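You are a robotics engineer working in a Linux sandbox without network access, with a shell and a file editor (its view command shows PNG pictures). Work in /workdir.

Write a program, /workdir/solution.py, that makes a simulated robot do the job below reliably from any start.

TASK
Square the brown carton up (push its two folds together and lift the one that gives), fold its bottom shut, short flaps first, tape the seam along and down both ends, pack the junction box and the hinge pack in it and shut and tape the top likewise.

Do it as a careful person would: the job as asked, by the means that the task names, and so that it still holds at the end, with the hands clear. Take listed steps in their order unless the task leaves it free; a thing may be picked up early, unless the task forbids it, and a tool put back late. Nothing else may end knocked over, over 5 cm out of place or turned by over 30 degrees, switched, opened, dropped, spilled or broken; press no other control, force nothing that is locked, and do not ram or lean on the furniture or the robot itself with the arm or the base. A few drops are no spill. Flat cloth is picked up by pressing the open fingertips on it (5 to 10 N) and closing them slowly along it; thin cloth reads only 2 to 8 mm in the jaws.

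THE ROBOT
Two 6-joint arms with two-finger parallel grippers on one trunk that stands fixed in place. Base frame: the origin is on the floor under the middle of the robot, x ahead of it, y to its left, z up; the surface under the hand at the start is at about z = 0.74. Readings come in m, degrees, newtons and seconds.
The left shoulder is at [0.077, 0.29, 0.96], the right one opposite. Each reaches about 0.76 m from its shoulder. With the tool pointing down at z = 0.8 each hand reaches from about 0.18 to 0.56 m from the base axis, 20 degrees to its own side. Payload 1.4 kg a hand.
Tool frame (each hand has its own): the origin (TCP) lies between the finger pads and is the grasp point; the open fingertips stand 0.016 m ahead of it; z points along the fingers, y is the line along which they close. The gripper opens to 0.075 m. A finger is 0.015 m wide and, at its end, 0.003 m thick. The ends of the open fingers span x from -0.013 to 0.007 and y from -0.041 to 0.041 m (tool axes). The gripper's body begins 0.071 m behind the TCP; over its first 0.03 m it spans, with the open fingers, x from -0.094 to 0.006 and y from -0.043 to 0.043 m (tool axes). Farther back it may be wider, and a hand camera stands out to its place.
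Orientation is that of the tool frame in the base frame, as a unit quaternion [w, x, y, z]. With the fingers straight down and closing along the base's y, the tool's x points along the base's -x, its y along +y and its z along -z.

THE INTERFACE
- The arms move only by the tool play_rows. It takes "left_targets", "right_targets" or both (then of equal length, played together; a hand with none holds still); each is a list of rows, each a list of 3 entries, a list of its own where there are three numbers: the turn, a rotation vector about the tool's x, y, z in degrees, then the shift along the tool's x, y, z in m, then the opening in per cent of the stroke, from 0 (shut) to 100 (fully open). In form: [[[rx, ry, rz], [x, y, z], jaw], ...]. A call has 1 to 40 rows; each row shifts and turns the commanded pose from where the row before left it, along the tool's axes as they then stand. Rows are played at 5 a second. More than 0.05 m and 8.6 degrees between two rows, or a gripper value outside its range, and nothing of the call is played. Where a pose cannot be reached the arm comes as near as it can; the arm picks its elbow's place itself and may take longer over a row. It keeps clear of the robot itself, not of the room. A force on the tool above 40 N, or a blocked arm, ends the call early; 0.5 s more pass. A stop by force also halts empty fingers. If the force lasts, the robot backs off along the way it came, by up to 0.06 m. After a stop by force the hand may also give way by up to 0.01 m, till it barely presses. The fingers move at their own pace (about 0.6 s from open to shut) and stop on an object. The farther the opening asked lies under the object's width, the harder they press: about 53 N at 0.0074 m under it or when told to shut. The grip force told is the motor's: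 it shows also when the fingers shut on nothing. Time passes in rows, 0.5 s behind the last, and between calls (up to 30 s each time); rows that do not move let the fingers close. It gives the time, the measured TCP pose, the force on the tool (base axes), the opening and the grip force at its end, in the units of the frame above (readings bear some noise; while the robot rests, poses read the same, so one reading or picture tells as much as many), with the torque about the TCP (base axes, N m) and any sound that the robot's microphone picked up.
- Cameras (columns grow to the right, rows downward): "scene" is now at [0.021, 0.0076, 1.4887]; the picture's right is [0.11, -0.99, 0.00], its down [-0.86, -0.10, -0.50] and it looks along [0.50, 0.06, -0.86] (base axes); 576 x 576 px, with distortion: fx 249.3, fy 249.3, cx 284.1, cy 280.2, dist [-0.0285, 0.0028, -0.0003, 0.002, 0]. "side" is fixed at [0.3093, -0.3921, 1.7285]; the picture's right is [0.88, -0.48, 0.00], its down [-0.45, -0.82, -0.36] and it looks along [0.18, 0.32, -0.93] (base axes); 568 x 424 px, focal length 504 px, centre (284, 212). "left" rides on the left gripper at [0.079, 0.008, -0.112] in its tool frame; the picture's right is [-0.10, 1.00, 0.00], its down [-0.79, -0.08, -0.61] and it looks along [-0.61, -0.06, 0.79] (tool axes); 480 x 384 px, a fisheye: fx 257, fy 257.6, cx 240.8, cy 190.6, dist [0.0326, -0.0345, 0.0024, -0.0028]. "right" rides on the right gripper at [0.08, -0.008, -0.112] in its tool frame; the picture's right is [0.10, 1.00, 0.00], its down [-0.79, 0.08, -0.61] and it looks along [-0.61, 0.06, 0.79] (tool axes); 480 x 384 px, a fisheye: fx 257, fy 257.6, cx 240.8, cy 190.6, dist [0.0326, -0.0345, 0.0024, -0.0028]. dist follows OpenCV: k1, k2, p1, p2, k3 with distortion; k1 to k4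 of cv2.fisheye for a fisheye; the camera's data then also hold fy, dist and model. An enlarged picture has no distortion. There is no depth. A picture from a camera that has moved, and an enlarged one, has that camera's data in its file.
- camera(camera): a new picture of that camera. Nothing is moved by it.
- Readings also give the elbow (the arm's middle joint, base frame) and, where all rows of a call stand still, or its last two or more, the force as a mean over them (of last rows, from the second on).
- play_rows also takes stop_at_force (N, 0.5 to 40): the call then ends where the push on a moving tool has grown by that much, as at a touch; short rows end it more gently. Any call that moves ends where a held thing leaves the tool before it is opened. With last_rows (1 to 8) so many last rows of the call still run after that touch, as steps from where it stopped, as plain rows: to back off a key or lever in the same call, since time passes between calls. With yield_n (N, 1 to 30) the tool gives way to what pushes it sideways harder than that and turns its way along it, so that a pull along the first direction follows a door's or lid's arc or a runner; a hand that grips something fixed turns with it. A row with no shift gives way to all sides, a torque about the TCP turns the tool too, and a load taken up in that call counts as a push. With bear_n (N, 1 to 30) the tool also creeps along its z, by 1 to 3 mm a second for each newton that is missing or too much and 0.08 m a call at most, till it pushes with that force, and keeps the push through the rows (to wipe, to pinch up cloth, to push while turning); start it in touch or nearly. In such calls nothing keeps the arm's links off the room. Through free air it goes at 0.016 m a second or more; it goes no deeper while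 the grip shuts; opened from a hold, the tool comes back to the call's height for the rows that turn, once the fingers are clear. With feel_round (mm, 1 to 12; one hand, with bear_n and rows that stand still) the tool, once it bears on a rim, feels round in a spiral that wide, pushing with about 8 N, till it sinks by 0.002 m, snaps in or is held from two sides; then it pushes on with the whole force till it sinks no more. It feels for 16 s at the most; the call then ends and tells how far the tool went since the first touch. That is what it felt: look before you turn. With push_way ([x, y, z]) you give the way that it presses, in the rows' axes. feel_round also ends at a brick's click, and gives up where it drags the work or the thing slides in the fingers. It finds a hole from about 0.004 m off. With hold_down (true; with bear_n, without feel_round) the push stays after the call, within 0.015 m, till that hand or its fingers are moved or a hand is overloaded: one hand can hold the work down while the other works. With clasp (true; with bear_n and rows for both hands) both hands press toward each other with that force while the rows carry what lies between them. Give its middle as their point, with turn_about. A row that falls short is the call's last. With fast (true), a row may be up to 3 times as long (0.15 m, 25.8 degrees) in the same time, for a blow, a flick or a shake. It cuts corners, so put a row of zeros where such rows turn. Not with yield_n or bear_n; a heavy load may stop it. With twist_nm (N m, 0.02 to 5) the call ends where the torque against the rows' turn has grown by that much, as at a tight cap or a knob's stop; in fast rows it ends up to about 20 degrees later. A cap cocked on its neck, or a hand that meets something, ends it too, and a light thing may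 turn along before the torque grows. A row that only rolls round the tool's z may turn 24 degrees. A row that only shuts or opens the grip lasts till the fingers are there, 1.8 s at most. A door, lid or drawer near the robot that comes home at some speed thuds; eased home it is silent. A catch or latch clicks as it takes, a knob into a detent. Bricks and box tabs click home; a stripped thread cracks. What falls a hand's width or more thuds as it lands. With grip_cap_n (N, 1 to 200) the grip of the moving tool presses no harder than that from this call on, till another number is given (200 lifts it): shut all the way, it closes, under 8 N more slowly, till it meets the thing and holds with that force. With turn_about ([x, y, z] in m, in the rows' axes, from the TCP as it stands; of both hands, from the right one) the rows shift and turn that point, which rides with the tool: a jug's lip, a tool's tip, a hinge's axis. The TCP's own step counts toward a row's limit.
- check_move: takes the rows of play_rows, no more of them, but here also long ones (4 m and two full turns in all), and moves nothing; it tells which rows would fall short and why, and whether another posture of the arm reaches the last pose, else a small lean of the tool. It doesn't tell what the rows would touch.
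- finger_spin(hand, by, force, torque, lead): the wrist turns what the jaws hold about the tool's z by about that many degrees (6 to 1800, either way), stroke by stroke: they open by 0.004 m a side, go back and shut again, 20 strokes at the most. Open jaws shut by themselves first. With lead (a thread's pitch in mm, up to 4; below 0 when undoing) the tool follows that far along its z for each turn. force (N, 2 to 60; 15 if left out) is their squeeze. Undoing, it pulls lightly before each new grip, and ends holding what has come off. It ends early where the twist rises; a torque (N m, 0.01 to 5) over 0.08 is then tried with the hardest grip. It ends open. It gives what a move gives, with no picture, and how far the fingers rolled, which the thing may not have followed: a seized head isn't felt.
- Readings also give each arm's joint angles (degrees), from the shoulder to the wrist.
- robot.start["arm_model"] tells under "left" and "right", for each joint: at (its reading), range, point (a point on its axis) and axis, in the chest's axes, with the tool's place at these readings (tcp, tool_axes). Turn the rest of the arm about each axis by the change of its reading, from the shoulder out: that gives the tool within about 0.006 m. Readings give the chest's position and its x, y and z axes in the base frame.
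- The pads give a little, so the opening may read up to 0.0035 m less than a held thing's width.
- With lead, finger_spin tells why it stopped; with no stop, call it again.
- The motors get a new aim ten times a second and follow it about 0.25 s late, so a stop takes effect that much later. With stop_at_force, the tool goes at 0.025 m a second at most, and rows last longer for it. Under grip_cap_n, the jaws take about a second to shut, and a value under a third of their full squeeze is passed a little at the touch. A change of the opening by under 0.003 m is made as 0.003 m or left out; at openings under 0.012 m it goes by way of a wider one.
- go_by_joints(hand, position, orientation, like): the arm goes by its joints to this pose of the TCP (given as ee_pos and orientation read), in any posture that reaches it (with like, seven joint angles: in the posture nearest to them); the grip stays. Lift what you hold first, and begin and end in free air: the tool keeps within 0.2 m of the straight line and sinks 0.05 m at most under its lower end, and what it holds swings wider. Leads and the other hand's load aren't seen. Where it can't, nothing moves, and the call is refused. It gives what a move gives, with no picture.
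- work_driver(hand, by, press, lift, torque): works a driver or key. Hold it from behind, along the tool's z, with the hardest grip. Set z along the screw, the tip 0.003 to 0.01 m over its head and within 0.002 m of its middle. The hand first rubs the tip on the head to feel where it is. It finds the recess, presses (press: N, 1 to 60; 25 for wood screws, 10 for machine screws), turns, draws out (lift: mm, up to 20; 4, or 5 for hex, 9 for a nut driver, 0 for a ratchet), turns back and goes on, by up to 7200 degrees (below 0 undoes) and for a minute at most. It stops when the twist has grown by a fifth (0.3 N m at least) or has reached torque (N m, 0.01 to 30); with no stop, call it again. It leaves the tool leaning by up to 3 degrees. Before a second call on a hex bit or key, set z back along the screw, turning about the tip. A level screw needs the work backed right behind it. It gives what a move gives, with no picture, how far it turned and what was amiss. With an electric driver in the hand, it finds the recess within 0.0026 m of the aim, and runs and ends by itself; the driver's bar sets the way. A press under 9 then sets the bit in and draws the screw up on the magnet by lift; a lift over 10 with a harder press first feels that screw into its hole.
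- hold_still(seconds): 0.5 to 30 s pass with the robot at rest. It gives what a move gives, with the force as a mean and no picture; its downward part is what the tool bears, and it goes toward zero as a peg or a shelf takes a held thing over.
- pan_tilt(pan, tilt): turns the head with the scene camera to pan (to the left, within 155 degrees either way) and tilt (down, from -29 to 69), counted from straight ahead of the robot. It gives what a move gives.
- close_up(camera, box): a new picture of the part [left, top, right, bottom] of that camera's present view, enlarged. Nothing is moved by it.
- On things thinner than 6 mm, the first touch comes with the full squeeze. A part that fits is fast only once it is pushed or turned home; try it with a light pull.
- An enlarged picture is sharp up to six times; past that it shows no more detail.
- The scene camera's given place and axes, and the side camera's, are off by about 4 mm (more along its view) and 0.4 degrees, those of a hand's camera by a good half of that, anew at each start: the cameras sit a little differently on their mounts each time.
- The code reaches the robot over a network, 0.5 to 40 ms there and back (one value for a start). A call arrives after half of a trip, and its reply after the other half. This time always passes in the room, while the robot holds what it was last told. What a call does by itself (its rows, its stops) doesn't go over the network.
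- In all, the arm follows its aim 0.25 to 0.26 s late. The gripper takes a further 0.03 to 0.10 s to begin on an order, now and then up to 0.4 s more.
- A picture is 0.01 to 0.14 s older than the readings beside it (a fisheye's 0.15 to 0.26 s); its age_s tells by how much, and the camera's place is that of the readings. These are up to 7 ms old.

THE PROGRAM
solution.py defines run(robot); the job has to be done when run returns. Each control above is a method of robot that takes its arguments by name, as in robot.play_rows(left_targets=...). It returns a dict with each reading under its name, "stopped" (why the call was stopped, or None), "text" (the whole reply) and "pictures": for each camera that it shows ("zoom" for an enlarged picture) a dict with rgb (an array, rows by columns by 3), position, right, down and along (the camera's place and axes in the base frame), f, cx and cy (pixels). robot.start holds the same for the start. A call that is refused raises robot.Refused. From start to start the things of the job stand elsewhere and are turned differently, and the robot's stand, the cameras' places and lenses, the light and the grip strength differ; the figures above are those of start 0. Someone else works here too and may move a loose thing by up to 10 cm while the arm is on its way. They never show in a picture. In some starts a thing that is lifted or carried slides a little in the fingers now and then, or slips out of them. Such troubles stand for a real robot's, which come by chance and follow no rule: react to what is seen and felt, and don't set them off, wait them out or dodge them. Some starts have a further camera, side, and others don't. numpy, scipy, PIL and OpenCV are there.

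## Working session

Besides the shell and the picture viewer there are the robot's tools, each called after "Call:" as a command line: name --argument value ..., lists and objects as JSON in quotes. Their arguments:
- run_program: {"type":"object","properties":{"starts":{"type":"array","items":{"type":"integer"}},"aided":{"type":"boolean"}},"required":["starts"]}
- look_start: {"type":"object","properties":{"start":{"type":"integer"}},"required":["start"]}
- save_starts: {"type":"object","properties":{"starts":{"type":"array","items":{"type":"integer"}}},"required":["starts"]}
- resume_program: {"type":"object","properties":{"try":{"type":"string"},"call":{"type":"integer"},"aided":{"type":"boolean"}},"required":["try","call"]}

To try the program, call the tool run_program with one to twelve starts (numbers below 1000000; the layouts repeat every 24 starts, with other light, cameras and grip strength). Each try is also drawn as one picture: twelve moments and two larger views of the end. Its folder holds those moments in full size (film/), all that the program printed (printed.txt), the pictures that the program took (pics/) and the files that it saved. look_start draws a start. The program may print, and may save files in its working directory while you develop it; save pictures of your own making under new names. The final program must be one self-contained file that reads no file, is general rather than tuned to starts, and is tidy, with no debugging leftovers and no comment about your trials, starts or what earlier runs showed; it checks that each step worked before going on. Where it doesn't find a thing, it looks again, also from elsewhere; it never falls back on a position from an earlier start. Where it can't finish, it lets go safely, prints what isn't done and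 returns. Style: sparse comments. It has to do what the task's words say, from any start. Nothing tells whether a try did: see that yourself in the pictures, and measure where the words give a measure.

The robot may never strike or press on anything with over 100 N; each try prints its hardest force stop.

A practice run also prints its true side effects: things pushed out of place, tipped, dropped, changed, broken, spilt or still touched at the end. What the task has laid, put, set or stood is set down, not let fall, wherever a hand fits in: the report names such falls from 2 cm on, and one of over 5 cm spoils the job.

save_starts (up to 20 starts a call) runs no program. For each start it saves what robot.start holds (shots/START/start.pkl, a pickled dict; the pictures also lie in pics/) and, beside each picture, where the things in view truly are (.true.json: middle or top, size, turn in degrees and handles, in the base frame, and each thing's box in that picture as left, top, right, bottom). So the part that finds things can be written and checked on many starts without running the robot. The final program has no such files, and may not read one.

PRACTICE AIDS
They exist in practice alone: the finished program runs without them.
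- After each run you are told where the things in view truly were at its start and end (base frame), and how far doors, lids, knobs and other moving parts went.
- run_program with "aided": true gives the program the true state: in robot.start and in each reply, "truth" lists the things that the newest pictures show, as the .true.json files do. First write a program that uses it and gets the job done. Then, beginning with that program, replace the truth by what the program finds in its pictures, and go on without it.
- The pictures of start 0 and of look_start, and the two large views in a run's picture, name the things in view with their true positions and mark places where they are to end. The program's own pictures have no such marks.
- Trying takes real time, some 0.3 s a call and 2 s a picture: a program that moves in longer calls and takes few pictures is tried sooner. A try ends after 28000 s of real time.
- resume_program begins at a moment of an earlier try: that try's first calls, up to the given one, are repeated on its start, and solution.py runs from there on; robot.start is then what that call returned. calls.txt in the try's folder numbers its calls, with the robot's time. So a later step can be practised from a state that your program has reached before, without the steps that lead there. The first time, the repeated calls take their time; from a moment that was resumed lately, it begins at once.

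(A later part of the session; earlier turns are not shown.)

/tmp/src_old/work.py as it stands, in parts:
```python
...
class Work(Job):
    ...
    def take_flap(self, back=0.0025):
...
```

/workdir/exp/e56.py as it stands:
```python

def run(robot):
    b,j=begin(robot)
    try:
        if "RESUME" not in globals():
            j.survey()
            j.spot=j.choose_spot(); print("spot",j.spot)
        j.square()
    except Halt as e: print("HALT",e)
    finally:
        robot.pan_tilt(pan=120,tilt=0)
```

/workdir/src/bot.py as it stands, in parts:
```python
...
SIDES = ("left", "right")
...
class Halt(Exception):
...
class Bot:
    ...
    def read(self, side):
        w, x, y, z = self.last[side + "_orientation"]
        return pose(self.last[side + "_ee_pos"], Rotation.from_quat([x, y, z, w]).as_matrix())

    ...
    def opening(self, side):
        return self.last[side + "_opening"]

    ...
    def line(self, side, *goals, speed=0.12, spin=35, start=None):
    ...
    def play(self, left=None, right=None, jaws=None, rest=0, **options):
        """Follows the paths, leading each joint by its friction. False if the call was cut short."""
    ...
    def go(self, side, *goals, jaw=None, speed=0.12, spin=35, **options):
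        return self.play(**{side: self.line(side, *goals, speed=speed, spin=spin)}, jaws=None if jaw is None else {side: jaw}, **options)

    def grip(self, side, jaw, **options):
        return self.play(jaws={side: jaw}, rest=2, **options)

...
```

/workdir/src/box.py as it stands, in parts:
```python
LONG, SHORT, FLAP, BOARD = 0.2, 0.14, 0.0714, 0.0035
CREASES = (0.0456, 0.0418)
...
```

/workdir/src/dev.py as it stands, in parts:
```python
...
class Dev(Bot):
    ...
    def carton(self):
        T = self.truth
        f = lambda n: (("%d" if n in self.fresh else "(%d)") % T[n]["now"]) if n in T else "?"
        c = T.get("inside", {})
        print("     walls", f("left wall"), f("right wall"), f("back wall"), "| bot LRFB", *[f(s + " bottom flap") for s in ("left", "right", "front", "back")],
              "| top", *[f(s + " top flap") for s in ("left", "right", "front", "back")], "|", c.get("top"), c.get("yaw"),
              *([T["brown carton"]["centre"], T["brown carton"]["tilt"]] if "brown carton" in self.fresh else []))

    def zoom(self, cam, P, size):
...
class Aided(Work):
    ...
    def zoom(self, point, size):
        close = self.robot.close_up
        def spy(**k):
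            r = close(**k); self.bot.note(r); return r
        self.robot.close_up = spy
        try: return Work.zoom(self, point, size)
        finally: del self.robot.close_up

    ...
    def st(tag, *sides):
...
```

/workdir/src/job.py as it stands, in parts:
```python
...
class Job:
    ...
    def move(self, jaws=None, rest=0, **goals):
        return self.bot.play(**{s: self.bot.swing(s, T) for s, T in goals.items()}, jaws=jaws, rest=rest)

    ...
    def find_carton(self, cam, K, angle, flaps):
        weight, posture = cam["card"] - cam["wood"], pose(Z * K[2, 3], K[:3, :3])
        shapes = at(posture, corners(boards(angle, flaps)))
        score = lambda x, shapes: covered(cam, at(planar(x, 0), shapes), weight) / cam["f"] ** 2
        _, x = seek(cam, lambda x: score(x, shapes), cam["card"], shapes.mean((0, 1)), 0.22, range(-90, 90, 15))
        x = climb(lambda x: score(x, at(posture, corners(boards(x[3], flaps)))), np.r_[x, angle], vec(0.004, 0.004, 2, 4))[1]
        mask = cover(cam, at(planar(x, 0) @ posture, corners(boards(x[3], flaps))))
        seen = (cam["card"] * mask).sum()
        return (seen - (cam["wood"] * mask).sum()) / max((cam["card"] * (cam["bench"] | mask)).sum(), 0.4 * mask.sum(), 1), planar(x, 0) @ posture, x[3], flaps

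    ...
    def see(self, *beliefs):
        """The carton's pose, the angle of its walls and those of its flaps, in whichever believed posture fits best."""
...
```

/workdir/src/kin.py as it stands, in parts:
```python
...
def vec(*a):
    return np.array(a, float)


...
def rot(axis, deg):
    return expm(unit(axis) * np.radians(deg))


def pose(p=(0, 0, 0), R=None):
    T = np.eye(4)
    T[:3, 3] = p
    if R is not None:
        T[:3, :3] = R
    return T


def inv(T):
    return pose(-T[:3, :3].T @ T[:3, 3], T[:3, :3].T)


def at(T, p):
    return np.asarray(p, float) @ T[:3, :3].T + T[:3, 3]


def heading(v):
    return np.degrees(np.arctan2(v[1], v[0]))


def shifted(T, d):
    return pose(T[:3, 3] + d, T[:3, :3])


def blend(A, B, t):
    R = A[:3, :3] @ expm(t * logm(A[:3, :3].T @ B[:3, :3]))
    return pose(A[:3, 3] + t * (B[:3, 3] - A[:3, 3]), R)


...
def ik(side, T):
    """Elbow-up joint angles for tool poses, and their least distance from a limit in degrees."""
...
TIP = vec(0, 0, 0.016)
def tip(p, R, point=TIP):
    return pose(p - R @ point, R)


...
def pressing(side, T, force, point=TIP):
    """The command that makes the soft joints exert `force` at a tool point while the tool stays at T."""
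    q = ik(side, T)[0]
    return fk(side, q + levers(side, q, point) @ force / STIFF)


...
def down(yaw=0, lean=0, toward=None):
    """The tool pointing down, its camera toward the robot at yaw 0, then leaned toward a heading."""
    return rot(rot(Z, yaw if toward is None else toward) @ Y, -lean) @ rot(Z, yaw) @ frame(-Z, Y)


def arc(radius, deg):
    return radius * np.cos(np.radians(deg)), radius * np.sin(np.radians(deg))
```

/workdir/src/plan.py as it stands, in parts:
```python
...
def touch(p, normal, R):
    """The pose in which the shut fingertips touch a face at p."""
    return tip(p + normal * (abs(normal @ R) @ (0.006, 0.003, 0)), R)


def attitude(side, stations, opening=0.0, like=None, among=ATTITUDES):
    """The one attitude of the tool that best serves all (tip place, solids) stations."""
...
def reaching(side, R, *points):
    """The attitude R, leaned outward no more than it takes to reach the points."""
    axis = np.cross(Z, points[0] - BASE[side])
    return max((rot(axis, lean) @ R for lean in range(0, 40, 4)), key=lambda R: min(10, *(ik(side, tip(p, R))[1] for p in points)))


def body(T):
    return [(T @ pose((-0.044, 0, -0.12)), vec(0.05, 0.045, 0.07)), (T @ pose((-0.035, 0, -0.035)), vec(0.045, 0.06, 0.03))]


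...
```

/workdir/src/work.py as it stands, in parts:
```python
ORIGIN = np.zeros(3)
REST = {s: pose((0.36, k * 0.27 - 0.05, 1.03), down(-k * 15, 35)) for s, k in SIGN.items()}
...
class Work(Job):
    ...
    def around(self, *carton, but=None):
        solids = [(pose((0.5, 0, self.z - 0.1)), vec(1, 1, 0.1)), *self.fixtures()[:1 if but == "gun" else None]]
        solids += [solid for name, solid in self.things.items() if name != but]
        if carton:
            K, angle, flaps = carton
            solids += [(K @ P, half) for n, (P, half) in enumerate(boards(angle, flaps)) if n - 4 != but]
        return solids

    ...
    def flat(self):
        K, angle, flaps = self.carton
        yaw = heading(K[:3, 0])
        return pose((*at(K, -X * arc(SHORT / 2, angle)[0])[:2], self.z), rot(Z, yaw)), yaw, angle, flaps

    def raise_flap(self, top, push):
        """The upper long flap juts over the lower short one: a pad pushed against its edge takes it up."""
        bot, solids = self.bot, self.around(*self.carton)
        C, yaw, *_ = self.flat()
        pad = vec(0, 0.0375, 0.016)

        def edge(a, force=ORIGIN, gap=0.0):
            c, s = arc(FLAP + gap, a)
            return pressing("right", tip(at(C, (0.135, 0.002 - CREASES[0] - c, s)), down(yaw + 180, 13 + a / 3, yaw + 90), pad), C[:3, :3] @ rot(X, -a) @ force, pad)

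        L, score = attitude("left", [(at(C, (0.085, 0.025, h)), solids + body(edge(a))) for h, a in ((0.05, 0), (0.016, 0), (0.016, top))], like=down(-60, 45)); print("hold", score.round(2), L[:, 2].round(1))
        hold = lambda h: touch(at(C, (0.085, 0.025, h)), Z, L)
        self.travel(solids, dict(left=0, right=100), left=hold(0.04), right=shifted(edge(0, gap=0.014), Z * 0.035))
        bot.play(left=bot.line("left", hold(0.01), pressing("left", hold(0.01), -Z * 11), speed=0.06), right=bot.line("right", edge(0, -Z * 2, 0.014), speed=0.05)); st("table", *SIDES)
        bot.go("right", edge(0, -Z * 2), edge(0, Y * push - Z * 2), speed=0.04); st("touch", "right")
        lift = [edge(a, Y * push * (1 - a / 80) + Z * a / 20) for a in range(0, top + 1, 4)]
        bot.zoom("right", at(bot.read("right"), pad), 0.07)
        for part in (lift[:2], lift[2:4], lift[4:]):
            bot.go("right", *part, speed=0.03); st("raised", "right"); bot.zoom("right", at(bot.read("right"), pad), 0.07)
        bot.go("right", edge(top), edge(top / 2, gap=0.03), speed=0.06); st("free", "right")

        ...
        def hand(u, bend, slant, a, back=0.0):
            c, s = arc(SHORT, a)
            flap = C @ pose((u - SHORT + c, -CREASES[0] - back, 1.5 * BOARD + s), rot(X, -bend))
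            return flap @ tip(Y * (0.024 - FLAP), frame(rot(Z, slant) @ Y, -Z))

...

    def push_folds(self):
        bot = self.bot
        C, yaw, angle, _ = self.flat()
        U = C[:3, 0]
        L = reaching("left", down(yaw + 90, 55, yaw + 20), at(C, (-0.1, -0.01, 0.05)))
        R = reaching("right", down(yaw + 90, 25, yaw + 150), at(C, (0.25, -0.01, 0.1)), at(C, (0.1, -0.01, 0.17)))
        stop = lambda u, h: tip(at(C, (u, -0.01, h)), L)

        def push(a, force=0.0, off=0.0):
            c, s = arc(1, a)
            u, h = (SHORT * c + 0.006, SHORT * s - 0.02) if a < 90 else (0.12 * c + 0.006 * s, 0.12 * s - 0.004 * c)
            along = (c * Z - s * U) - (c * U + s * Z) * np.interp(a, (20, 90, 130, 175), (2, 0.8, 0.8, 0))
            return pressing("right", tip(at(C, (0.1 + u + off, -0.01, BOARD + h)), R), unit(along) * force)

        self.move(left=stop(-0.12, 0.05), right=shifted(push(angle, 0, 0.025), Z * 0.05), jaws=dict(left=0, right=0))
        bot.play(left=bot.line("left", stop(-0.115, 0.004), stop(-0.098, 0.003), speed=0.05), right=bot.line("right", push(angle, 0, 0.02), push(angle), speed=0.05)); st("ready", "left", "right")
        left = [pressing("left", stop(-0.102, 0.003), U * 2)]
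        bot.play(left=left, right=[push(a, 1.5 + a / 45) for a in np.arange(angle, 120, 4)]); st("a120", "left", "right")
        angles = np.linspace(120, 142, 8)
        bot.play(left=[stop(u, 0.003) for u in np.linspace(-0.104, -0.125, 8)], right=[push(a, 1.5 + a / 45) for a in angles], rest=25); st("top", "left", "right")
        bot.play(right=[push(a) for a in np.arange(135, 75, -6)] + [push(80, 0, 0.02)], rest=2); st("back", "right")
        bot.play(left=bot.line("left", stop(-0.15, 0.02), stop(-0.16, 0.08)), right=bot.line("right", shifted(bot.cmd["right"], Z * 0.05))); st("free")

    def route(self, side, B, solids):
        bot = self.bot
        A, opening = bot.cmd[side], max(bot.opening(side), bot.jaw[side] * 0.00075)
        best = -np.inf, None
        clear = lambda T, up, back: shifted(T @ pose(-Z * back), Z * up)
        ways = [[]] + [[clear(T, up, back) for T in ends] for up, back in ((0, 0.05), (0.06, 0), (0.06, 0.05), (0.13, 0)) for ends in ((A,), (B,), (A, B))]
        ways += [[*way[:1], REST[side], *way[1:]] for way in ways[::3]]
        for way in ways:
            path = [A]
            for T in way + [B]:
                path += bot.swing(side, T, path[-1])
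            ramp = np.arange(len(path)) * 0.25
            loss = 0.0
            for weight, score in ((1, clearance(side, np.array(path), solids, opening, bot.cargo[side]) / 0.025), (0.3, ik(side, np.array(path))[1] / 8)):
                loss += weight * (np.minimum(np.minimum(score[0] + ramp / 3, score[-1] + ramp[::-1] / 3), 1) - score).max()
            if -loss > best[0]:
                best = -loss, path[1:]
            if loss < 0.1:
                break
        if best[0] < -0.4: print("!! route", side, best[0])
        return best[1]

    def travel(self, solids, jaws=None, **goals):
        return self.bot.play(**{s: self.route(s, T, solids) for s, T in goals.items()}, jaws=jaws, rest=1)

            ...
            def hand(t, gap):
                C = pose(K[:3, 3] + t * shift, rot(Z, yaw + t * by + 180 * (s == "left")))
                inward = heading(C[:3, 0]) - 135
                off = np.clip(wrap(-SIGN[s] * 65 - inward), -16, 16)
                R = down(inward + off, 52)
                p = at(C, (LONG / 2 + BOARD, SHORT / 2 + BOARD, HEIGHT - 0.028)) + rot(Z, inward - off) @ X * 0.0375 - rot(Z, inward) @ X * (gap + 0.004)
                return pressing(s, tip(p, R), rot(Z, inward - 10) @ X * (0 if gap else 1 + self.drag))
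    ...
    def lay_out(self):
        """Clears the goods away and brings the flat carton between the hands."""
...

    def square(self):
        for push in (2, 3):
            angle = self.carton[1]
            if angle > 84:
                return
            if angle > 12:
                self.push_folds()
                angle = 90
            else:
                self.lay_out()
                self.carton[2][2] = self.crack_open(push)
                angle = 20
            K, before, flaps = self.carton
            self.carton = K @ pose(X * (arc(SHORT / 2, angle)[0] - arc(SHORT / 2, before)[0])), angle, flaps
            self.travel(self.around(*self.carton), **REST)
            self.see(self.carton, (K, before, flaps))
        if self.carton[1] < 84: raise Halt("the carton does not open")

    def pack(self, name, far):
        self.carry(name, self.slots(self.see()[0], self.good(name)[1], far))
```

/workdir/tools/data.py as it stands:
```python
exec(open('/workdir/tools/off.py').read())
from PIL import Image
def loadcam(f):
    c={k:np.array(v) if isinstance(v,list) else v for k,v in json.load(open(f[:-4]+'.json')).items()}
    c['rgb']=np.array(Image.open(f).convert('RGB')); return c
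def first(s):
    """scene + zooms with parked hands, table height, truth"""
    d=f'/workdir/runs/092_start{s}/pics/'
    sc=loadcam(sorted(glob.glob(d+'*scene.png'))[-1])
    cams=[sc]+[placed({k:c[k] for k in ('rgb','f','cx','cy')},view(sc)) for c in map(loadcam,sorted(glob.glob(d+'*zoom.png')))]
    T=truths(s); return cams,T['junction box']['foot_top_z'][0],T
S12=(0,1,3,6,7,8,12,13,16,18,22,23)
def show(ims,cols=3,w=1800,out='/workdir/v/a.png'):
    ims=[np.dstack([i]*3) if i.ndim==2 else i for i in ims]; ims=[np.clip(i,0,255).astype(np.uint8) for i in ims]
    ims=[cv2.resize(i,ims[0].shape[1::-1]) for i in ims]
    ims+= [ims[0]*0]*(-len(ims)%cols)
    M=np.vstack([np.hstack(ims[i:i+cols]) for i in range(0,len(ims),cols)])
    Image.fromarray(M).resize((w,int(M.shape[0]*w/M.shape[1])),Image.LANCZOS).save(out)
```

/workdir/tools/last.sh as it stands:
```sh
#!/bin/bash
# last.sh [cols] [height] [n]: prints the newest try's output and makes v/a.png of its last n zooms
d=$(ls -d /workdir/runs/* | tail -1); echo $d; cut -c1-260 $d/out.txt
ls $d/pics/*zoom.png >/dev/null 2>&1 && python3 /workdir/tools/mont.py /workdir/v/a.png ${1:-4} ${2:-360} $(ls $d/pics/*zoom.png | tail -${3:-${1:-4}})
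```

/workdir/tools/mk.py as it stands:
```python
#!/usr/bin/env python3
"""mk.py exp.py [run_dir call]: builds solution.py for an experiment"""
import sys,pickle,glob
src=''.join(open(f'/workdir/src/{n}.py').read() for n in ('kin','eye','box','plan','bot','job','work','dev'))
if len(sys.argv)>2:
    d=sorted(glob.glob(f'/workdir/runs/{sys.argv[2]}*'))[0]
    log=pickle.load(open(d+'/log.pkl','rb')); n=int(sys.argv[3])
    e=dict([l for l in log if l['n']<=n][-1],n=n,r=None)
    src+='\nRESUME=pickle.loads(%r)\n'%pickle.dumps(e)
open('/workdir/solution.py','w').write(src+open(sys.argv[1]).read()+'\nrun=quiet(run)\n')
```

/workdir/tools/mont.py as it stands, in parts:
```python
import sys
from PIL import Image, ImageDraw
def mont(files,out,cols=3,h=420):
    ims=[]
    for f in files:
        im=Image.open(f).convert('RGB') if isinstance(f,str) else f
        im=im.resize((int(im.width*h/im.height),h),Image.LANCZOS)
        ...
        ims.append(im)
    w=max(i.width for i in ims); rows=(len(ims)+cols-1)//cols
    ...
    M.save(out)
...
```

View /workdir/v/a.png

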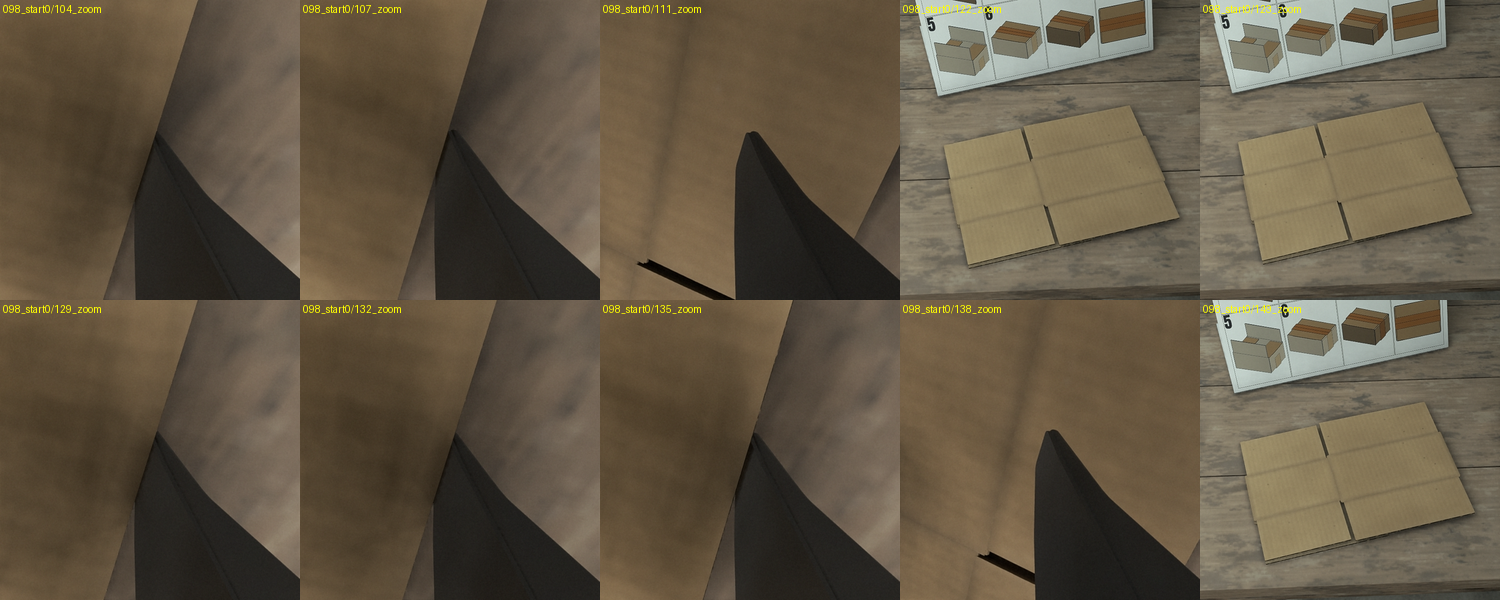

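```bash
cd /workdir && python3 - <<'E'
s=open('src/work.py').read()
a=s.index('        def edge(a, force=ORIGIN'); b=s.index('        L, score = attitude("left", [(at(C, (0.085')
s=s[:a]+'''        lean = max(range(44, 20, -3), key=lambda lean: min(2, ik("right", tip(at(C, (0.125, -0.13, 0)), down(yaw + 180, lean, yaw + 90), pad))[1])); print("lean", lean)

        def edge(a, force=ORIGIN, gap=0.0):
            c, s = arc(FLAP + gap, a)
            return pressing("right", tip(at(C, (0.125, -CREASES[1] - c, s)), down(yaw + 180, lean, yaw + 90), pad), C[:3, :3] @ rot(X, -a) @ force, pad)

'''+s[b:]
s=s.replace("        pad = vec(0, 0.0375, 0.016)\n\n        lean","        pad = vec(0, 0.0375, 0.016)\n        lean")
s=s.replace("edge(0, Y * push - Z * 2), speed=0.04)","edge(0, Y - Z * 3), speed=0.04)").replace("Y * push * (1 - a / 80) + Z * a / 20","Y * push * (1 - a / 120) + Z * a / 20").replace("for push in (2, 3)","for push in (3, 4)")
s=s.replace('''        bot.zoom("right", at(bot.read("right"), pad), 0.07)\n''','').replace('''; bot.zoom("right", at(bot.read("right"), pad), 0.07)''','')
open('src/work.py','w').write(s)
E
python3 tools/mk.py exp/e56.py 096_start0 76
```

```text
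(no output)
```

Call:
resume_program --try "runs/096_start0" --call 76 --aided true

```text
start 0: the program ran to its end; ended at 173 s after 33 calls; force stops 1, the hardest at 40 N; side effects: none; picture: runs/099_start0/film.png
truly, at the start (base frame, m): junction box middle [0.461, 0.146, 0.761], turned 44.0 degrees; brown carton inside top [0.42, -0.111, 0.813], turned -97.0 degrees; hinge pack middle [0.564, 0.109, 0.757], turned 101.0 degrees; red tape gun middle [0.483, -0.47, 0.769], turned -24.0 degrees; brown carton left bottom flap middle [0.386, -0.077, 0.748], turned to 0.0 degrees (shut 90.0, open 0.0); brown carton right bottom flap middle [0.361, -0.275, 0.744], turned to -0.0 degrees (shut 90.0, open 0.0); brown carton front bottom flap middle [0.378, -0.106, 0.741], turned to 0.0 degrees (shut 90.0, open 0.0); brown carton right wall middle [0.438, -0.285, 0.744], turned to 2.0 degrees (shut 90.0, open 0.0); brown carton left wall middle [0.463, -0.086, 0.748], turned to 2.0 degrees (shut 90.0, open 0.0); brown carton back bottom flap middle [0.361, -0.245, 0.75], turned to 0.0 degrees (shut 90.0, open 0.0); brown carton back wall middle [0.442, -0.255, 0.75], turned to 178.0 degrees (shut 90.0, open 0.0); brown carton back top flap middle [0.522, -0.265, 0.75], turned to 0.0 degrees (shut 90.0, open 0.0); brown carton left top flap middle [0.54, -0.096, 0.748], turned to 0.0 degrees (shut 90.0, open 0.0); brown carton front top flap middle [0.54, -0.126, 0.741], turned to 0.0 degrees (shut 90.0, open 0.0)
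truly, at the end (base frame, m): brown carton middle [0.489, -0.062, 0.741], turned -84.0 degrees; junction box middle [0.515, 0.279, 0.761], turned -2.0 degrees; brown carton inside top [0.449, -0.067, 0.813], turned -84.0 degrees; hinge pack middle [0.612, 0.161, 0.757], turned 165.0 degrees; brown carton back bottom flap middle [0.423, -0.21, 0.75], turned to 0.5 degrees (shut 90.0, open 0.0); brown carton back wall middle [0.504, -0.201, 0.75], turned to 178.0 degrees (shut 90.0, open 0.0); red tape gun middle [0.483, -0.47, 0.769], turned -24.0 degrees; brown carton back top flap middle [0.585, -0.192, 0.75], turned to 0.1 degrees (shut 90.0, open 0.0); brown carton front bottom flap middle [0.408, -0.071, 0.741], turned to 0.1 degrees (shut 90.0, open 0.0); brown carton left bottom flap middle [0.408, -0.041, 0.748], turned to 0.3 degrees (shut 90.0, open 0.0); brown carton left wall middle [0.485, -0.032, 0.748], turned to 2.0 degrees (shut 90.0, open 0.0); brown carton left top flap middle [0.562, -0.024, 0.748], turned to -0.0 degrees (shut 90.0, open 0.0); brown carton front top flap middle [0.569, -0.053, 0.742], turned to 0.4 degrees (shut 90.0, open 0.0)
truly, parts that move: brown carton left bottom flap turns from 90 (shut) to 0 (open) degrees: 0 at the start, 0 to 0.4 on the way, 0.3 at the end; brown carton right bottom flap turns from 90 (shut) to 0 (open) degrees: -0 at the start, -0 to -0 on the way, -0 at the end; brown carton front bottom flap turns from 90 (shut) to 0 (open) degrees: 0 at the start, 0 to 0.1 on the way, 0.1 at the end; brown carton right wall turns from 90 (shut) to 0 (open) degrees: 2 at the start, 2 to 2 on the way, 2 at the end; brown carton left wall turns from 90 (shut) to 0 (open) degrees: 2 at the start, 2 to 2 on the way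, 2 at the end; brown carton back bottom flap turns from 90 (shut) to 0 (open) degrees: 0 at the start, -7.8 to 0.5 on the way, 0.5 at the end; brown carton back wall turns from 90 (shut) to 0 (open) degrees: 178 at the start, 178 to 178 on the way, 178 at the end; brown carton back top flap turns from 90 (shut) to 0 (open) degrees: 0 at the start, 0 to 0.5 on the way, 0.1 at the end
```

```bash
cd /workdir && tools/last.sh 4 300 4 | head -45
```

```text
/workdir/runs/099_start0
[77] see [ 0.498 -0.133] -84 err [ 0 -2 1] [0 0 0] a 1/2 f [0 0 0 0]/[0 0 0 0]
crack (0.12, 40, 40) 2.27
lean 44
hold 1.0 [ 0.4 -0.7 -0.6]
79 table K497,-131,813 ypr-83,0,0 a2 f0,0,0,0,0,0,0,0 L15,19,-63 F-2,2,15 o0 R59,-113,-51 F-6,-1,14 o75
80 touch R59,-110,-52 F-22,0,26 o75
81 raised R58,-87,-42 F-2,0,-3 o75
82 raised f0,0,-8,0,0,0,0,0 R58,-87,-34 F-3,0,-6 o75
83 raised f0,0,0,0,0,0,0,0 R50,-53,18 F-1,2,-2 o75
84 free R57,-115,-14 F2,1,-2 o75
86 under R51,-82,-32 F-1,-2,1 o75
87 pinch R52,-82,-33 F-1,-1,2 o0
90 free
[92] see [ 0.498 -0.132] -84 err [ 0 -1 1] [ 0 0 -1] a 2/2 f [0 0 0 0]/[0 0 0 0]
[93] see [ 0.498 -0.133] -83 err [-1 -2 1] [0 0 0] a 2/2 f [0 0 0 0]/[0 0 0 0]
crack (0.12, 40, 40) 2.27
lean 44
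hold 1.0 [ 0.4 -0.7 -0.6]
95 table L16,19,-63 F-1,2,14 o0 R60,-114,-51 F-6,0,13 o75
96 touch R60,-111,-52 F-23,1,28 o75
!! stopped stopped in row 3 (right hand): the force on the tool passed its limit at 40 N (the readings are from after the stop); the commanded pose is now the measured one
97 raised R56,-101,-50 F1,0,-1 o75
98 raised R50,-69,-13 F0,0,-2 o75
99 raised R50,-56,15 F0,0,-3 o75
100 free R61,-122,-18 F2,1,-3 o75
102 under R55,-87,-33 F-1,-2,3 o75
103 pinch R54,-88,-35 F-1,-1,2 o0
106 free
[108] see [ 0.496 -0.133] -85 err [ 0 -2 1] [ 0 0 -1] a 2/2 f [0 0 0 0]/[0 0 0 0]
HALT the carton does not open
```

```bash
cd /workdir && python3 - <<'E'
s=open('src/work.py').read()
a=s.index('    def raise_flap('); b=s.index('    def push_folds(')
s=s[:a]+'''    def take_flap(self, deeper):
        """The upper long flap juts over the lower short one: a finger feels for the bench, hooks it, and the hand shuts on it."""
        bot, solids = self.bot, self.around(*self.carton)
        C, yaw, *_ = self.flat()
        pad = vec(0, 0.0375, 0.016)
        lean = max(range(50, 20, -3), key=lambda lean: min(2, ik("right", tip(at(C, (0.125, -0.126, 0)), down(yaw + 180, lean, yaw + 90), pad))[1]))
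        edge = lambda v, h: tip(at(C, (0.125, v, h)), down(yaw + 180, lean, yaw + 90), pad)
        L, score = attitude("left", [(at(C, (0.085, 0.025, h)), solids + body(edge(-0.1, 0.02))) for h in (0.05, 0.016)], like=down(-60, 45))
        hold = lambda h: touch(at(C, (0.085, 0.025, h)), Z, L)
        self.travel(solids, dict(left=0, right=100), left=hold(0.04), right=edge(-0.126, 0.03))
        bot.play(left=bot.line("left", hold(0.01), pressing("left", hold(0.01), -Z * 12), speed=0.08), right=bot.line("right", edge(-0.126, -0.006), speed=0.025), rest=1); st("table", *SIDES)
        A = edge(-0.116, at(inv(C) @ bot.hand("right"), pad)[2] + 0.0025) @ pose(Z * deeper); print("lean", lean, "floor", at(inv(C) @ bot.hand("right"), pad)[2].round(4))
        aim, up = A, -A[:3, 1]
        bot.go("right", shifted(A, -C[:3, 1] * 0.01))
        for force in (0, 0.5, 2, 4, 6):
            bot.go("right", pressing("right", aim, up * force, pad), speed=0.04); st(f"hook {(at(inv(A) @ bot.hand('right'), pad) - pad)[1:].round(4) * 1000}", "right")
            aim = aim @ pose(Z * 0.7 * (pad - at(inv(A) @ bot.hand("right"), pad)))
        bot.go("right", pressing("right", aim @ pose(Y * at(inv(A) @ C, (0, -CREASES[0], 0))), up * 5), jaw=0, speed=0.03, rest=3, grip_cap_n=50); st("pinch", "right")
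        bot.go("left", hold(0.01), hold(0.05))

    def crack_open(self):
        """Lifts the upper wall by its flap, level, while the left hand holds the left fold down."""
        bot, A = self.bot, self.bot.cmd["right"]
        C, yaw, *_ = self.flat()
        L = reaching("left", down(yaw + 80, 32, -45), at(C, (-0.085, -0.02, 0.06)))
        stop = lambda h: tip(at(C, (-0.085, -0.02, h)), L)
        opened = lambda a, force=0: pressing("right", shifted(A, C[:3, :3] @ (rot(Y, -a) @ X - X) * SHORT), C[:3, :3] @ rot(Y, -0.7 * a) @ Z * force)
        self.move(left=stop(0.05))
        bot.go("left", stop(0.005), speed=0.05)
        bot.go("right", *[opened(a, 3.8) for a in (15, 30, 45)], speed=0.05, rest=2); st("lifted", "right")
        bot.go("right", opened(30), pressing("right", opened(18), A[:3, 1] * 5), speed=0.06); st("lowered", "right")
        bot.grip("right", 70)
        bot.play(left=bot.line("left", stop(0.06)), right=bot.line("right", shifted(bot.hand("right"), -C[:3, 1] * 0.03 + Z * 0.01))); st("free")

'''+s[b:]
s=s.replace('''                self.carton[2][2] = self.crack_open(push)
                angle = 20
''','''                self.take_flap(deeper)
                if self.bot.opening("right") > 0.001:
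                    self.crack_open()
                    angle, self.carton[2][2] = 20, -15
''').replace("for push in (3, 4):","for deeper in (0, 0.002, -0.002, 0.004):")
open('src/work.py','w').write(s)
E
python3 tools/dry.py exp/e56.py 0 18 | cut -c1-900; python3 tools/mk.py exp/e56.py 096_start0 76
```

```text
0 103s cpu 2: spot [ 0.475 -0.04 0.74 ] | grasp 0.73 0 (0, 0, 0) | grasp 0.67 0 (0, 30, 0) | slide 6 {'left': ([-0.14, -0.09], 6), 'right': ([0.0, 0.09], 6)} | lean 47 floor -0.006 | 
18 103s cpu 2: spot [0.385 0. 0.74 ] | grasp 1.0 0 (0, 0, 0) | grasp 1.05 0 (0, 18, 0) | slide 9 {'left': ([-0.14, -0.09], 9), 'right': ([0.0, 0.09], 9)} | !! limit right -0.4 [ 56. 24. 51. -3. 28. -33.] | lean 32 floor -0.006 | 
```

Call:
resume_program --try "runs/096_start0" --call 76 --aided true

```text
start 0: the program ran to its end; ended at 171 s after 28 calls; force stops 0; side effects: none; picture: runs/100_start0/film.png
truly, at the start (base frame, m): junction box middle [0.461, 0.146, 0.761], turned 44.0 degrees; brown carton inside top [0.42, -0.111, 0.813], turned -97.0 degrees; hinge pack middle [0.564, 0.109, 0.757], turned 101.0 degrees; red tape gun middle [0.483, -0.47, 0.769], turned -24.0 degrees; brown carton left bottom flap middle [0.386, -0.077, 0.748], turned to 0.0 degrees (shut 90.0, open 0.0); brown carton right bottom flap middle [0.361, -0.275, 0.744], turned to -0.0 degrees (shut 90.0, open 0.0); brown carton front bottom flap middle [0.378, -0.106, 0.741], turned to 0.0 degrees (shut 90.0, open 0.0); brown carton right wall middle [0.438, -0.285, 0.744], turned to 2.0 degrees (shut 90.0, open 0.0); brown carton left wall middle [0.463, -0.086, 0.748], turned to 2.0 degrees (shut 90.0, open 0.0); brown carton back bottom flap middle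 [0.361, -0.245, 0.75], turned to 0.0 degrees (shut 90.0, open 0.0); brown carton back wall middle [0.442, -0.255, 0.75], turned to 178.0 degrees (shut 90.0, open 0.0); brown carton back top flap middle [0.522, -0.265, 0.75], turned to 0.0 degrees (shut 90.0, open 0.0); brown carton left top flap middle [0.54, -0.096, 0.748], turned to 0.0 degrees (shut 90.0, open 0.0); brown carton front top flap middle [0.54, -0.126, 0.741], turned to 0.0 degrees (shut 90.0, open 0.0)
truly, at the end (base frame, m): brown carton middle [0.506, -0.046, 0.741], turned -86.0 degrees; junction box middle [0.515, 0.279, 0.761], turned -2.0 degrees; brown carton inside top [0.467, -0.048, 0.813], turned -86.0 degrees; hinge pack middle [0.612, 0.161, 0.757], turned 165.0 degrees; brown carton back bottom flap middle [0.429, -0.102, 0.884], turned to -15.0 degrees (shut 90.0, open 0.0); brown carton right bottom flap middle [0.437, -0.178, 0.807], turned to -0.0 degrees (shut 90.0, open 0.0); brown carton left bottom flap middle [0.424, 0.025, 0.809], turned to 0.6 degrees (shut 90.0, open 0.0); brown carton right wall middle [0.514, -0.173, 0.808], turned to 68.2 degrees (shut 90.0, open 0.0); brown carton back wall middle [0.509, -0.098, 0.875], turned to 111.8 degrees (shut 90.0, open 0.0); brown carton left wall middle [0.502, 0.03, 0.809], turned to 68.2 degrees (shut 90.0, open 0.0); red tape gun middle [0.483, -0.47, 0.769], turned -24.0 degrees; brown carton right top flap middle [0.591, -0.168, 0.808], turned to 1.3 degrees (shut 90.0, open 0.0); brown carton back top flap middle [0.591, -0.093, 0.876], turned to -1.2 degrees (shut 90.0, open 0.0); brown carton left top flap middle [0.579, 0.035, 0.809], turned to -1.2 degrees (shut 90.0, open 0.0); brown carton front bottom flap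 middle [0.425, -0.051, 0.741], turned to 0.0 degrees (shut 90.0, open 0.0)
truly, parts that move: brown carton left bottom flap turns from 90 (shut) to 0 (open) degrees: 0 at the start, 0 to 1.4 on the way, 0.6 at the end; brown carton right bottom flap turns from 90 (shut) to 0 (open) degrees: -0 at the start, -0 to -0 on the way, -0 at the end; brown carton front bottom flap turns from 90 (shut) to 0 (open) degrees: 0 at the start, 0 to 0 on the way, 0 at the end; brown carton right wall turns from 90 (shut) to 0 (open) degrees: 2 at the start, 2 to 68.2 on the way, 68.2 at the end; brown carton left wall turns from 90 (shut) to 0 (open) degrees: 2 at the start, 2 to 117.4 on the way, 68.2 at the end; brown carton back bottom flap turns from 90 (shut) to 0 (open) degrees: 0 at the start, -34.4 to 0 on the way, -15 at the end; brown carton back wall turns from 90 (shut) to 0 (open) degrees: 178 at the start, 62.6 to 178 on the way, 111.8 at the end; brown carton back top flap turns from 90 (shut) to 0 (open) degrees: 0 at the start, -1.7 to 0.5 on the way, -1.2 at the end
```

```bash
cd /workdir && tools/last.sh 4 300 4 | head -45
```

```text
/workdir/runs/100_start0
[77] see [ 0.498 -0.133] -84 err [ 1 -2 1] [0 0 0] a 1/2 f [0 0 0 0]/[0 0 0 0]
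79 table K497,-131,813 ypr-83,0,0 a2 f0,0,0,0,0,0,0,0 L14,18,-63 F-2,3,17 o0 R56,-100,-47 F-2,-1,5 o75
lean 50 floor -0.003
81 hook [-1.   0.7] R54,-91,-44 F-2,-1,1 o75
82 hook [-2.9  0.9] R55,-89,-43 F-1,1,-3 o75
83 hook [-5.   0.7] R55,-88,-41 F-1,0,-3 o75
84 hook [-8.2  0.4] f0,0,-4,0,0,0,0,0 R56,-87,-38 F-3,0,-4 o75
85 hook [-14.6   0.2] f0,0,-8,0,0,0,0,0 R56,-85,-32 F-4,0,-5 o75
86 pinch K512,-128,815 ypr-81,0,-2 a2 f0,0,-34,0,2,0,-2,-2 R56,-96,-32 F-4,-1,-6 o3
90 lifted K531,-110,842 ypr-83,2,-13 a58 f0,0,-14,1,1,0,-1,-1 R21,-104,62 F1,-2,-4 o3
91 lowered K525,-138,837 ypr-85,0,-14 a6 f0,0,-22,1,2,0,-1,-1 R52,-102,-35 F1,-1,2 o3
93 free K511,-139,813 ypr-85,0,0 a19 f0,0,-15,1,1,0,-1,-1
[95] see [ 0.515 -0.142] -85 err [ 4 -3 1] [0 0 0] a 17/19 f [0 0 0 0]/[ 1 0 -1 -1]
97 ready L-165,-5,-71 F-2,1,2 o0 R172,-9,-52 F5,-1,-1 o0
98 a120 K506,-40,827 ypr-88,-7,-3 a110 L-75,-9,-76 F3,2,0 o0 R102,-13,-5 F0,-5,2 o0
99 top K502,-13,817 ypr-89,2,0 a117 L-65,-12,-78 F3,1,-2 o0 R102,-13,-9 F0,-6,6 o0
100 back K508,-72,813 ypr-87,0,0 a68 R156,-7,47 F-5,0,-1 o0
101 free
<carton 0.93> [103] see [ 0.488 -0.073] 2 err [-20 -1 1] [ 0 0 89] a 96/68 f [ 1 0 -1 -1]/[ 1 1 -1 -1]
```

```bash
cd /workdir && python3 - <<'E'
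s=open('src/work.py').read()
a=s.index('    def push_folds('); b=s.index('    def route(')
s=s[:a]+'''    def push_folds(self, top):
        """Pushes the right fold, between the open fingers, toward the left one and well past square, since it springs back."""
        bot = self.bot
        C, yaw, now, _ = self.flat()
        U, lower, upper = C[:3, 0], vec(0, -0.025, 0.016), vec(0, 0.025, 0.016)
        L = reaching("left", down(yaw + 90, 52, yaw + 20), at(C, (-0.1, -0.01, 0.05)))
        R = reaching("right", down(yaw + 90, 33, yaw + 180), at(C, (0.25, -0.01, 0.08)), at(C, (0.1, -0.01, 0.17)))
        stop = lambda gap, force=0.0: pressing("left", tip(at(C, (-0.104 - gap, -0.01, 0.002)), L), (U - 0.3 * Z) * force)

        def push(a, force=ORIGIN, gap=0.0):
            u, h = np.subtract(arc(SHORT, a), arc(0.028, max(a, 57)))
            return pressing("right", tip(at(C, (0.103 + u + gap, -0.01, 0.006 + h)), R, lower), force, lower)

        def felt():
            (u, _, h), (_, _, high) = at(inv(C) @ bot.hand("right"), [lower, upper])
            return heading((u - at(inv(C) @ bot.hand("left"), TIP)[0] - 0.207, h)) if now < 112 else 180 - np.degrees(np.arcsin(min(1, (high - 0.006) / SHORT)))

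        self.travel(self.around(*self.carton), dict(left=0, right=67), left=shifted(stop(0.025), Z * 0.03), right=shifted(push(now, gap=0.02), Z * 0.02))
        bot.play(left=bot.line("left", shifted(stop(0.012), Z * 0.004), stop(0, 2), speed=0.05), right=bot.line("right", push(now, gap=0.012), push(now), speed=0.05)); st("ready", *SIDES)
        force, held = 3.0, 0
        for _ in range(30):
            aim = min(now + 12, top)
            way = rot(C[:3, 1], -np.interp(aim, (0, 30, 90, 110, 130), (0, 10, 38, 48, 76))) @ -U * force
            bot.play(left=bot.line("left", shifted(stop(0.12), Z * 0.01) if now > 120 else stop(0, -way @ U), speed=0.2), right=[blend(bot.cmd["right"], push(aim, way), t) for t in (0.5, 1)])
            now = felt(); st(f"push {now:.0f} {force:.1f}", *SIDES)
            force = np.clip(force + np.clip((aim - now - 2) / 4, -1.5, 2), 1, 18)
            held += now > top - 4
            if held > 3:
                break
        bot.play(right=[push(top - 55 * t, way * (1 - t)) for t in np.linspace(0, 1, 10)] + [shifted(push(top - 55, gap=0.03), Z * 0.04)]); st("free")

'''+s[b:]
s=s.replace('''        bot.go("right", opened(30), pressing("right", opened(18), A[:3, 1] * 5), speed=0.06)''','''        bot.go("right", pressing("right", opened(30), A[:3, 1] * 3), speed=0.06)''')
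a=s.index('    def square('); b=s.index('    def pack(')
s=s[:a]+'''    def square(self):
        def check(angle):
            K, before, flaps = self.carton
            self.carton = K @ pose(X * (arc(SHORT / 2, angle)[0] - arc(SHORT / 2, before)[0])), angle, flaps
            self.travel(self.around(*self.carton), **REST)
            return self.see(self.carton, (K, before, flaps))[1]

        for deeper in (0, 0.002, -0.002, 0.004):
            self.lay_out()
            self.take_flap(deeper)
            if self.bot.opening("right") > 0.001:
                self.crack_open()
                self.carton[2][2] = -15
            if check(25) > 10:
                break
        else:
            raise Halt("the carton does not open")
        top = 134
        for _ in range(4):
            self.push_folds(top)
            angle = check(85)
            if angle > 87:
                return
            top = min(top + min(90 - angle, 12) * 1.4, 160)
        raise Halt("the carton does not stay square")

'''+s[b:]
open('src/work.py','w').write(s)
s=open('src/job.py').read()
s=s.replace("0.22, range(-90, 90, 15))","0.22, range(-36, 37, 12))")
open('src/job.py','w').write(s)
E
python3 tools/dry.py exp/e56.py 0 1 | cut -c1-900; python3 tools/mk.py exp/e56.py 096_start0 76
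```

```text
0 226s cpu 3: spot [ 0.475 -0.04 0.74 ] | grasp 0.73 0 (0, 0, 0) | grasp 0.67 0 (0, 30, 0) | slide 6 {'left': ([-0.14, -0.09], 6), 'right': ([0.0, 0.09], 6)} | lean 47 floor -0.006 | HALT the carton does not stay square | 
1 82s cpu 63: spot [ 0.515 -0.01 0.741] | grasp 0.99 0 (0, 12, 0) | grasp 1.06 0 (0, 36, 0) | slide 25 {'left': ([-0.14, 0.09], 25), 'right': ([0.0, -0.09], 25)} | lean 50 floor -0.006 | !! route right -1.0200735881938197 | !! limit right -40.1 [ -1. 73. -59. 85. -32. -18.] | HALT out of reach | 
```

Call:
resume_program --try "runs/096_start0" --call 76 --aided true

```text
start 0: the program ran to its end; ended at 193 s after 58 calls; force stops 0; side effects: none; picture: runs/101_start0/film.png
truly, at the start (base frame, m): junction box middle [0.461, 0.146, 0.761], turned 44.0 degrees; brown carton inside top [0.42, -0.111, 0.813], turned -97.0 degrees; hinge pack middle [0.564, 0.109, 0.757], turned 101.0 degrees; red tape gun middle [0.483, -0.47, 0.769], turned -24.0 degrees; brown carton left bottom flap middle [0.386, -0.077, 0.748], turned to 0.0 degrees (shut 90.0, open 0.0); brown carton right bottom flap middle [0.361, -0.275, 0.744], turned to -0.0 degrees (shut 90.0, open 0.0); brown carton front bottom flap middle [0.378, -0.106, 0.741], turned to 0.0 degrees (shut 90.0, open 0.0); brown carton right wall middle [0.438, -0.285, 0.744], turned to 2.0 degrees (shut 90.0, open 0.0); brown carton left wall middle [0.463, -0.086, 0.748], turned to 2.0 degrees (shut 90.0, open 0.0); brown carton back bottom flap middle [0.361, -0.245, 0.75], turned to 0.0 degrees (shut 90.0, open 0.0); brown carton back wall middle [0.442, -0.255, 0.75], turned to 178.0 degrees (shut 90.0, open 0.0); brown carton back top flap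 middle [0.522, -0.265, 0.75], turned to 0.0 degrees (shut 90.0, open 0.0); brown carton left top flap middle [0.54, -0.096, 0.748], turned to 0.0 degrees (shut 90.0, open 0.0); brown carton front top flap middle [0.54, -0.126, 0.741], turned to 0.0 degrees (shut 90.0, open 0.0)
truly, at the end (base frame, m): brown carton middle [0.503, -0.073, 0.741], turned -86.0 degrees; junction box middle [0.515, 0.279, 0.761], turned -2.0 degrees; brown carton inside top [0.464, -0.075, 0.813], turned -86.0 degrees; hinge pack middle [0.612, 0.161, 0.757], turned 165.0 degrees; brown carton right bottom flap middle [0.432, -0.177, 0.813], turned to -0.1 degrees (shut 90.0, open 0.0); brown carton back bottom flap middle [0.423, -0.073, 0.894], turned to -14.8 degrees (shut 90.0, open 0.0); brown carton left bottom flap middle [0.419, 0.026, 0.813], turned to 0.8 degrees (shut 90.0, open 0.0); brown carton right wall middle [0.51, -0.172, 0.813], turned to 91.9 degrees (shut 90.0, open 0.0); brown carton left wall middle [0.496, 0.031, 0.813], turned to 91.9 degrees (shut 90.0, open 0.0); brown carton back wall middle [0.503, -0.068, 0.885], turned to 88.1 degrees (shut 90.0, open 0.0); red tape gun middle [0.483, -0.47, 0.769], turned -24.0 degrees; brown carton right top flap middle [0.587, -0.166, 0.813], turned to 1.0 degrees (shut 90.0, open 0.0); brown carton left top flap middle [0.574, 0.037, 0.813], turned to -1.2 degrees (shut 90.0, open 0.0); brown carton back top flap middle [0.584, -0.063, 0.886], turned to -1.0 degrees (shut 90.0, open 0.0); brown carton front bottom flap middle [0.422, -0.078, 0.741], turned to 0.2 degrees (shut 90.0, open 0.0); brown carton front top flap middle [0.584, -0.068, 0.742], turned to 1.1 degrees (shut 90.0, open 0.0)
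truly, parts that move: brown carton left bottom flap turns from 90 (shut) to 0 (open) degrees: 0 at the start, 0 to 1.4 on the way, 0.8 at the end; brown carton right bottom flap turns from 90 (shut) to 0 (open) degrees: -0 at the start, -0.1 to -0 on the way, -0.1 at the end; brown carton front bottom flap turns from 90 (shut) to 0 (open) degrees: 0 at the start, 0 to 0.2 on the way, 0.2 at the end; brown carton right wall turns from 90 (shut) to 0 (open) degrees: 2 at the start, 2 to 135 on the way, 91.9 at the end; brown carton left wall turns from 90 (shut) to 0 (open) degrees: 2 at the start, 2 to 135 on the way, 91.9 at the end; brown carton back bottom flap turns from 90 (shut) to 0 (open) degrees: 0 at the start, -34.4 to 0 on the way, -14.8 at the end; brown carton back wall turns from 90 (shut) to 0 (open) degrees: 178 at the start, 45 to 178 on the way, 88.1 at the end; brown carton back top flap turns from 90 (shut) to 0 (open) degrees: 0 at the start, -1.6 to 0.5 on the way, -1 at the end
```

```bash
cd /workdir && tools/last.sh 4 300 4 | tail -n +10 | head -60
```

```text
86 pinch K513,-128,815 ypr-82,0,-2 a2 f0,0,-34,0,2,0,-2,-2 R56,-96,-32 F-4,-1,-5 o3
90 lifted K531,-110,843 ypr-83,2,-13 a58 f0,0,-14,1,1,0,-1,-1 R21,-105,64 F1,-2,-4 o3
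91 lowered K528,-134,841 ypr-86,-1,-16 a21 f0,0,-17,1,2,0,-1,-1 R48,-104,-4 F-1,-2,4 o3
93 free K509,-141,813 ypr-85,0,0 a18
[95] see [ 0.512 -0.144] -86 err [ 3 -3 1] [0 0 0] a 17/18 f [0 0 0 0]/[ 1 0 -1 -1]
97 ready L-165,-8,-70 F-2,2,2 o0 R134,-11,-40 F8,-2,-1 o49
98 push 28 3.0 K508,-136,813 ypr-85,0,0 a31 L-158,-8,-72 F-3,3,2 o0 R126,-11,-8 F6,-4,0 o49
99 push 41 2.8 K507,-129,813 ypr-85,0,0 a41 L-151,-8,-71 F-3,2,2 o0 R118,-11,12 F3,-3,0 o49
100 push 56 2.1 K507,-119,818 ypr-86,-2,-1 a50 L-144,-8,-73 F-4,1,2 o0 R110,-11,27 F6,-4,1 o49
101 push 65 1.0 K508,-111,822 ypr-85,-3,-1 a56 L-141,-7,-73 F-3,0,2 o0 R104,-9,34 F5,-4,2 o50
102 push 71 1.3 K508,-106,824 ypr-85,-4,-1 a60 L-136,-8,-73 F0,2,1 o0 R100,-9,39 F6,-7,4 o51
103 push 76 2.3 K508,-100,824 ypr-85,-4,-1 a64 L-129,-9,-73 F-2,3,2 o0 R96,-9,44 F7,-9,4 o52
104 push 86 3.4 K507,-88,822 ypr-85,-4,-1 a76 L-115,-9,-74 F-3,4,3 o0 R88,-10,53 F2,-5,5 o53
105 push 102 3.5 K503,-65,815 ypr-86,1,-1 a100 L-86,-9,-75 F-3,2,1 o0 R73,-10,58 F4,-2,2 o50
106 push 113 2.0 K503,-50,816 ypr-86,1,-1 a113 L-74,-8,-76 F-2,1,2 o0 R63,-9,50 F4,0,2 o50
107 push 117 1.7 K502,-45,817 ypr-86,2,0 a118 L-70,-10,-78 F-2,1,2 o0 R58,-7,43 F0,-4,7 o51
108 push 122 3.2 K504,-41,821 ypr-87,3,0 a125 L-68,-10,-83 F-2,3,2 o0 R54,-8,33 F-4,-4,8 o50
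109 push 136 4.3 K500,-26,813 ypr-86,0,0 a135 f0,0,-15,1,1,0,-1,-1 L-175,-6,-63 F3,0,-2 o0 R56,-8,18 F0,-2,4 o50
110 push 133 3.4 L-176,-9,-63 F3,-1,-2 o0 R56,-7,22 F-3,-1,0 o50
111 push 133 3.1 L-176,-9,-63 F3,0,-2 o0 R56,-7,23 F0,0,-1 o50
112 push 133 2.9 L-176,-9,-63 F3,-1,-2 o0 R56,-7,23 F0,-1,-1 o50
!! limit right -3.0 [ -1.  61. -59.  90. -33.  -5.]
113 free K503,-79,813 ypr-86,0,0 a85
[115] see [ 0.506 -0.081] -86 err [ 3 -1 1] [0 0 0] a 86/85 f [ 1 0 -1 -1]/[ 1 1 -1 -1]
117 ready K503,-73,813 ypr-86,0,0 a92 L-98,-11,-72 F-3,2,2 o0 R92,-9,60 F7,-1,1 o50
118 push 105 3.0 K502,-60,813 ypr-86,0,0 a104 L-85,-11,-72 F-2,3,3 o0 R71,-9,56 F4,0,2 o50
119 push 114 1.5 K502,-47,813 ypr-86,0,0 a115 L-75,-9,-72 F-3,1,1 o0 R62,-9,49 F3,-2,1 o50
120 push 120 1.6 K503,-42,816 ypr-87,1,0 a121 L-74,-11,-76 F-2,1,2 o0 R57,-9,40 F-1,-4,6 o50
121 push 134 2.7 K500,-27,813 ypr-86,0,0 a134 L-178,-8,-65 F4,0,-3 o0 R56,-10,21 F-1,-2,2 o50
122 push 135 1.8 L-176,-12,-65 F2,1,-2 o0 R54,-9,18 F3,-3,8 o50
123 push 135 2.4 L-176,-12,-65 F2,0,-3 o0 R54,-9,18 F4,-3,8 o50
124 push 136 3.1 L-176,-12,-65 F2,0,-1 o0 R54,-9,18 F4,-3,10 o50
125 push 136 3.7 L-176,-12,-65 F2,0,-2 o0 R54,-9,17 F1,-3,10 o50
126 push 136 4.3 L-176,-12,-65 F3,1,-2 o0 R54,-9,17 F2,-3,9 o50
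127 push 136 4.8 L-176,-12,-65 F3,0,-2 o0 R54,-9,17 F-1,-4,9 o50
128 push 136 5.3 K500,-24,813 ypr-86,0,0 a135 L-176,-12,-65 F3,0,-2 o0 R54,-9,17 F1,-4,10 o50
129 push 136 5.8 L-176,-12,-65 F3,0,-3 o0 R55,-9,17 F1,-2,10 o50
130 push 136 6.2 L-176,-12,-65 F3,0,-2 o0 R55,-10,17 F-2,-3,11 o50
!! limit right -0.6 [  1.  59. -56.  88. -33.  -2.]
131 free K503,-70,813 ypr-86,0,0 a92
[133] see [ 0.506 -0.072] -86 err [ 3 -2 1] [0 0 0] a 92/92 f [ 1 1 -1 -1]/[ 1 1 -1 -1]
```

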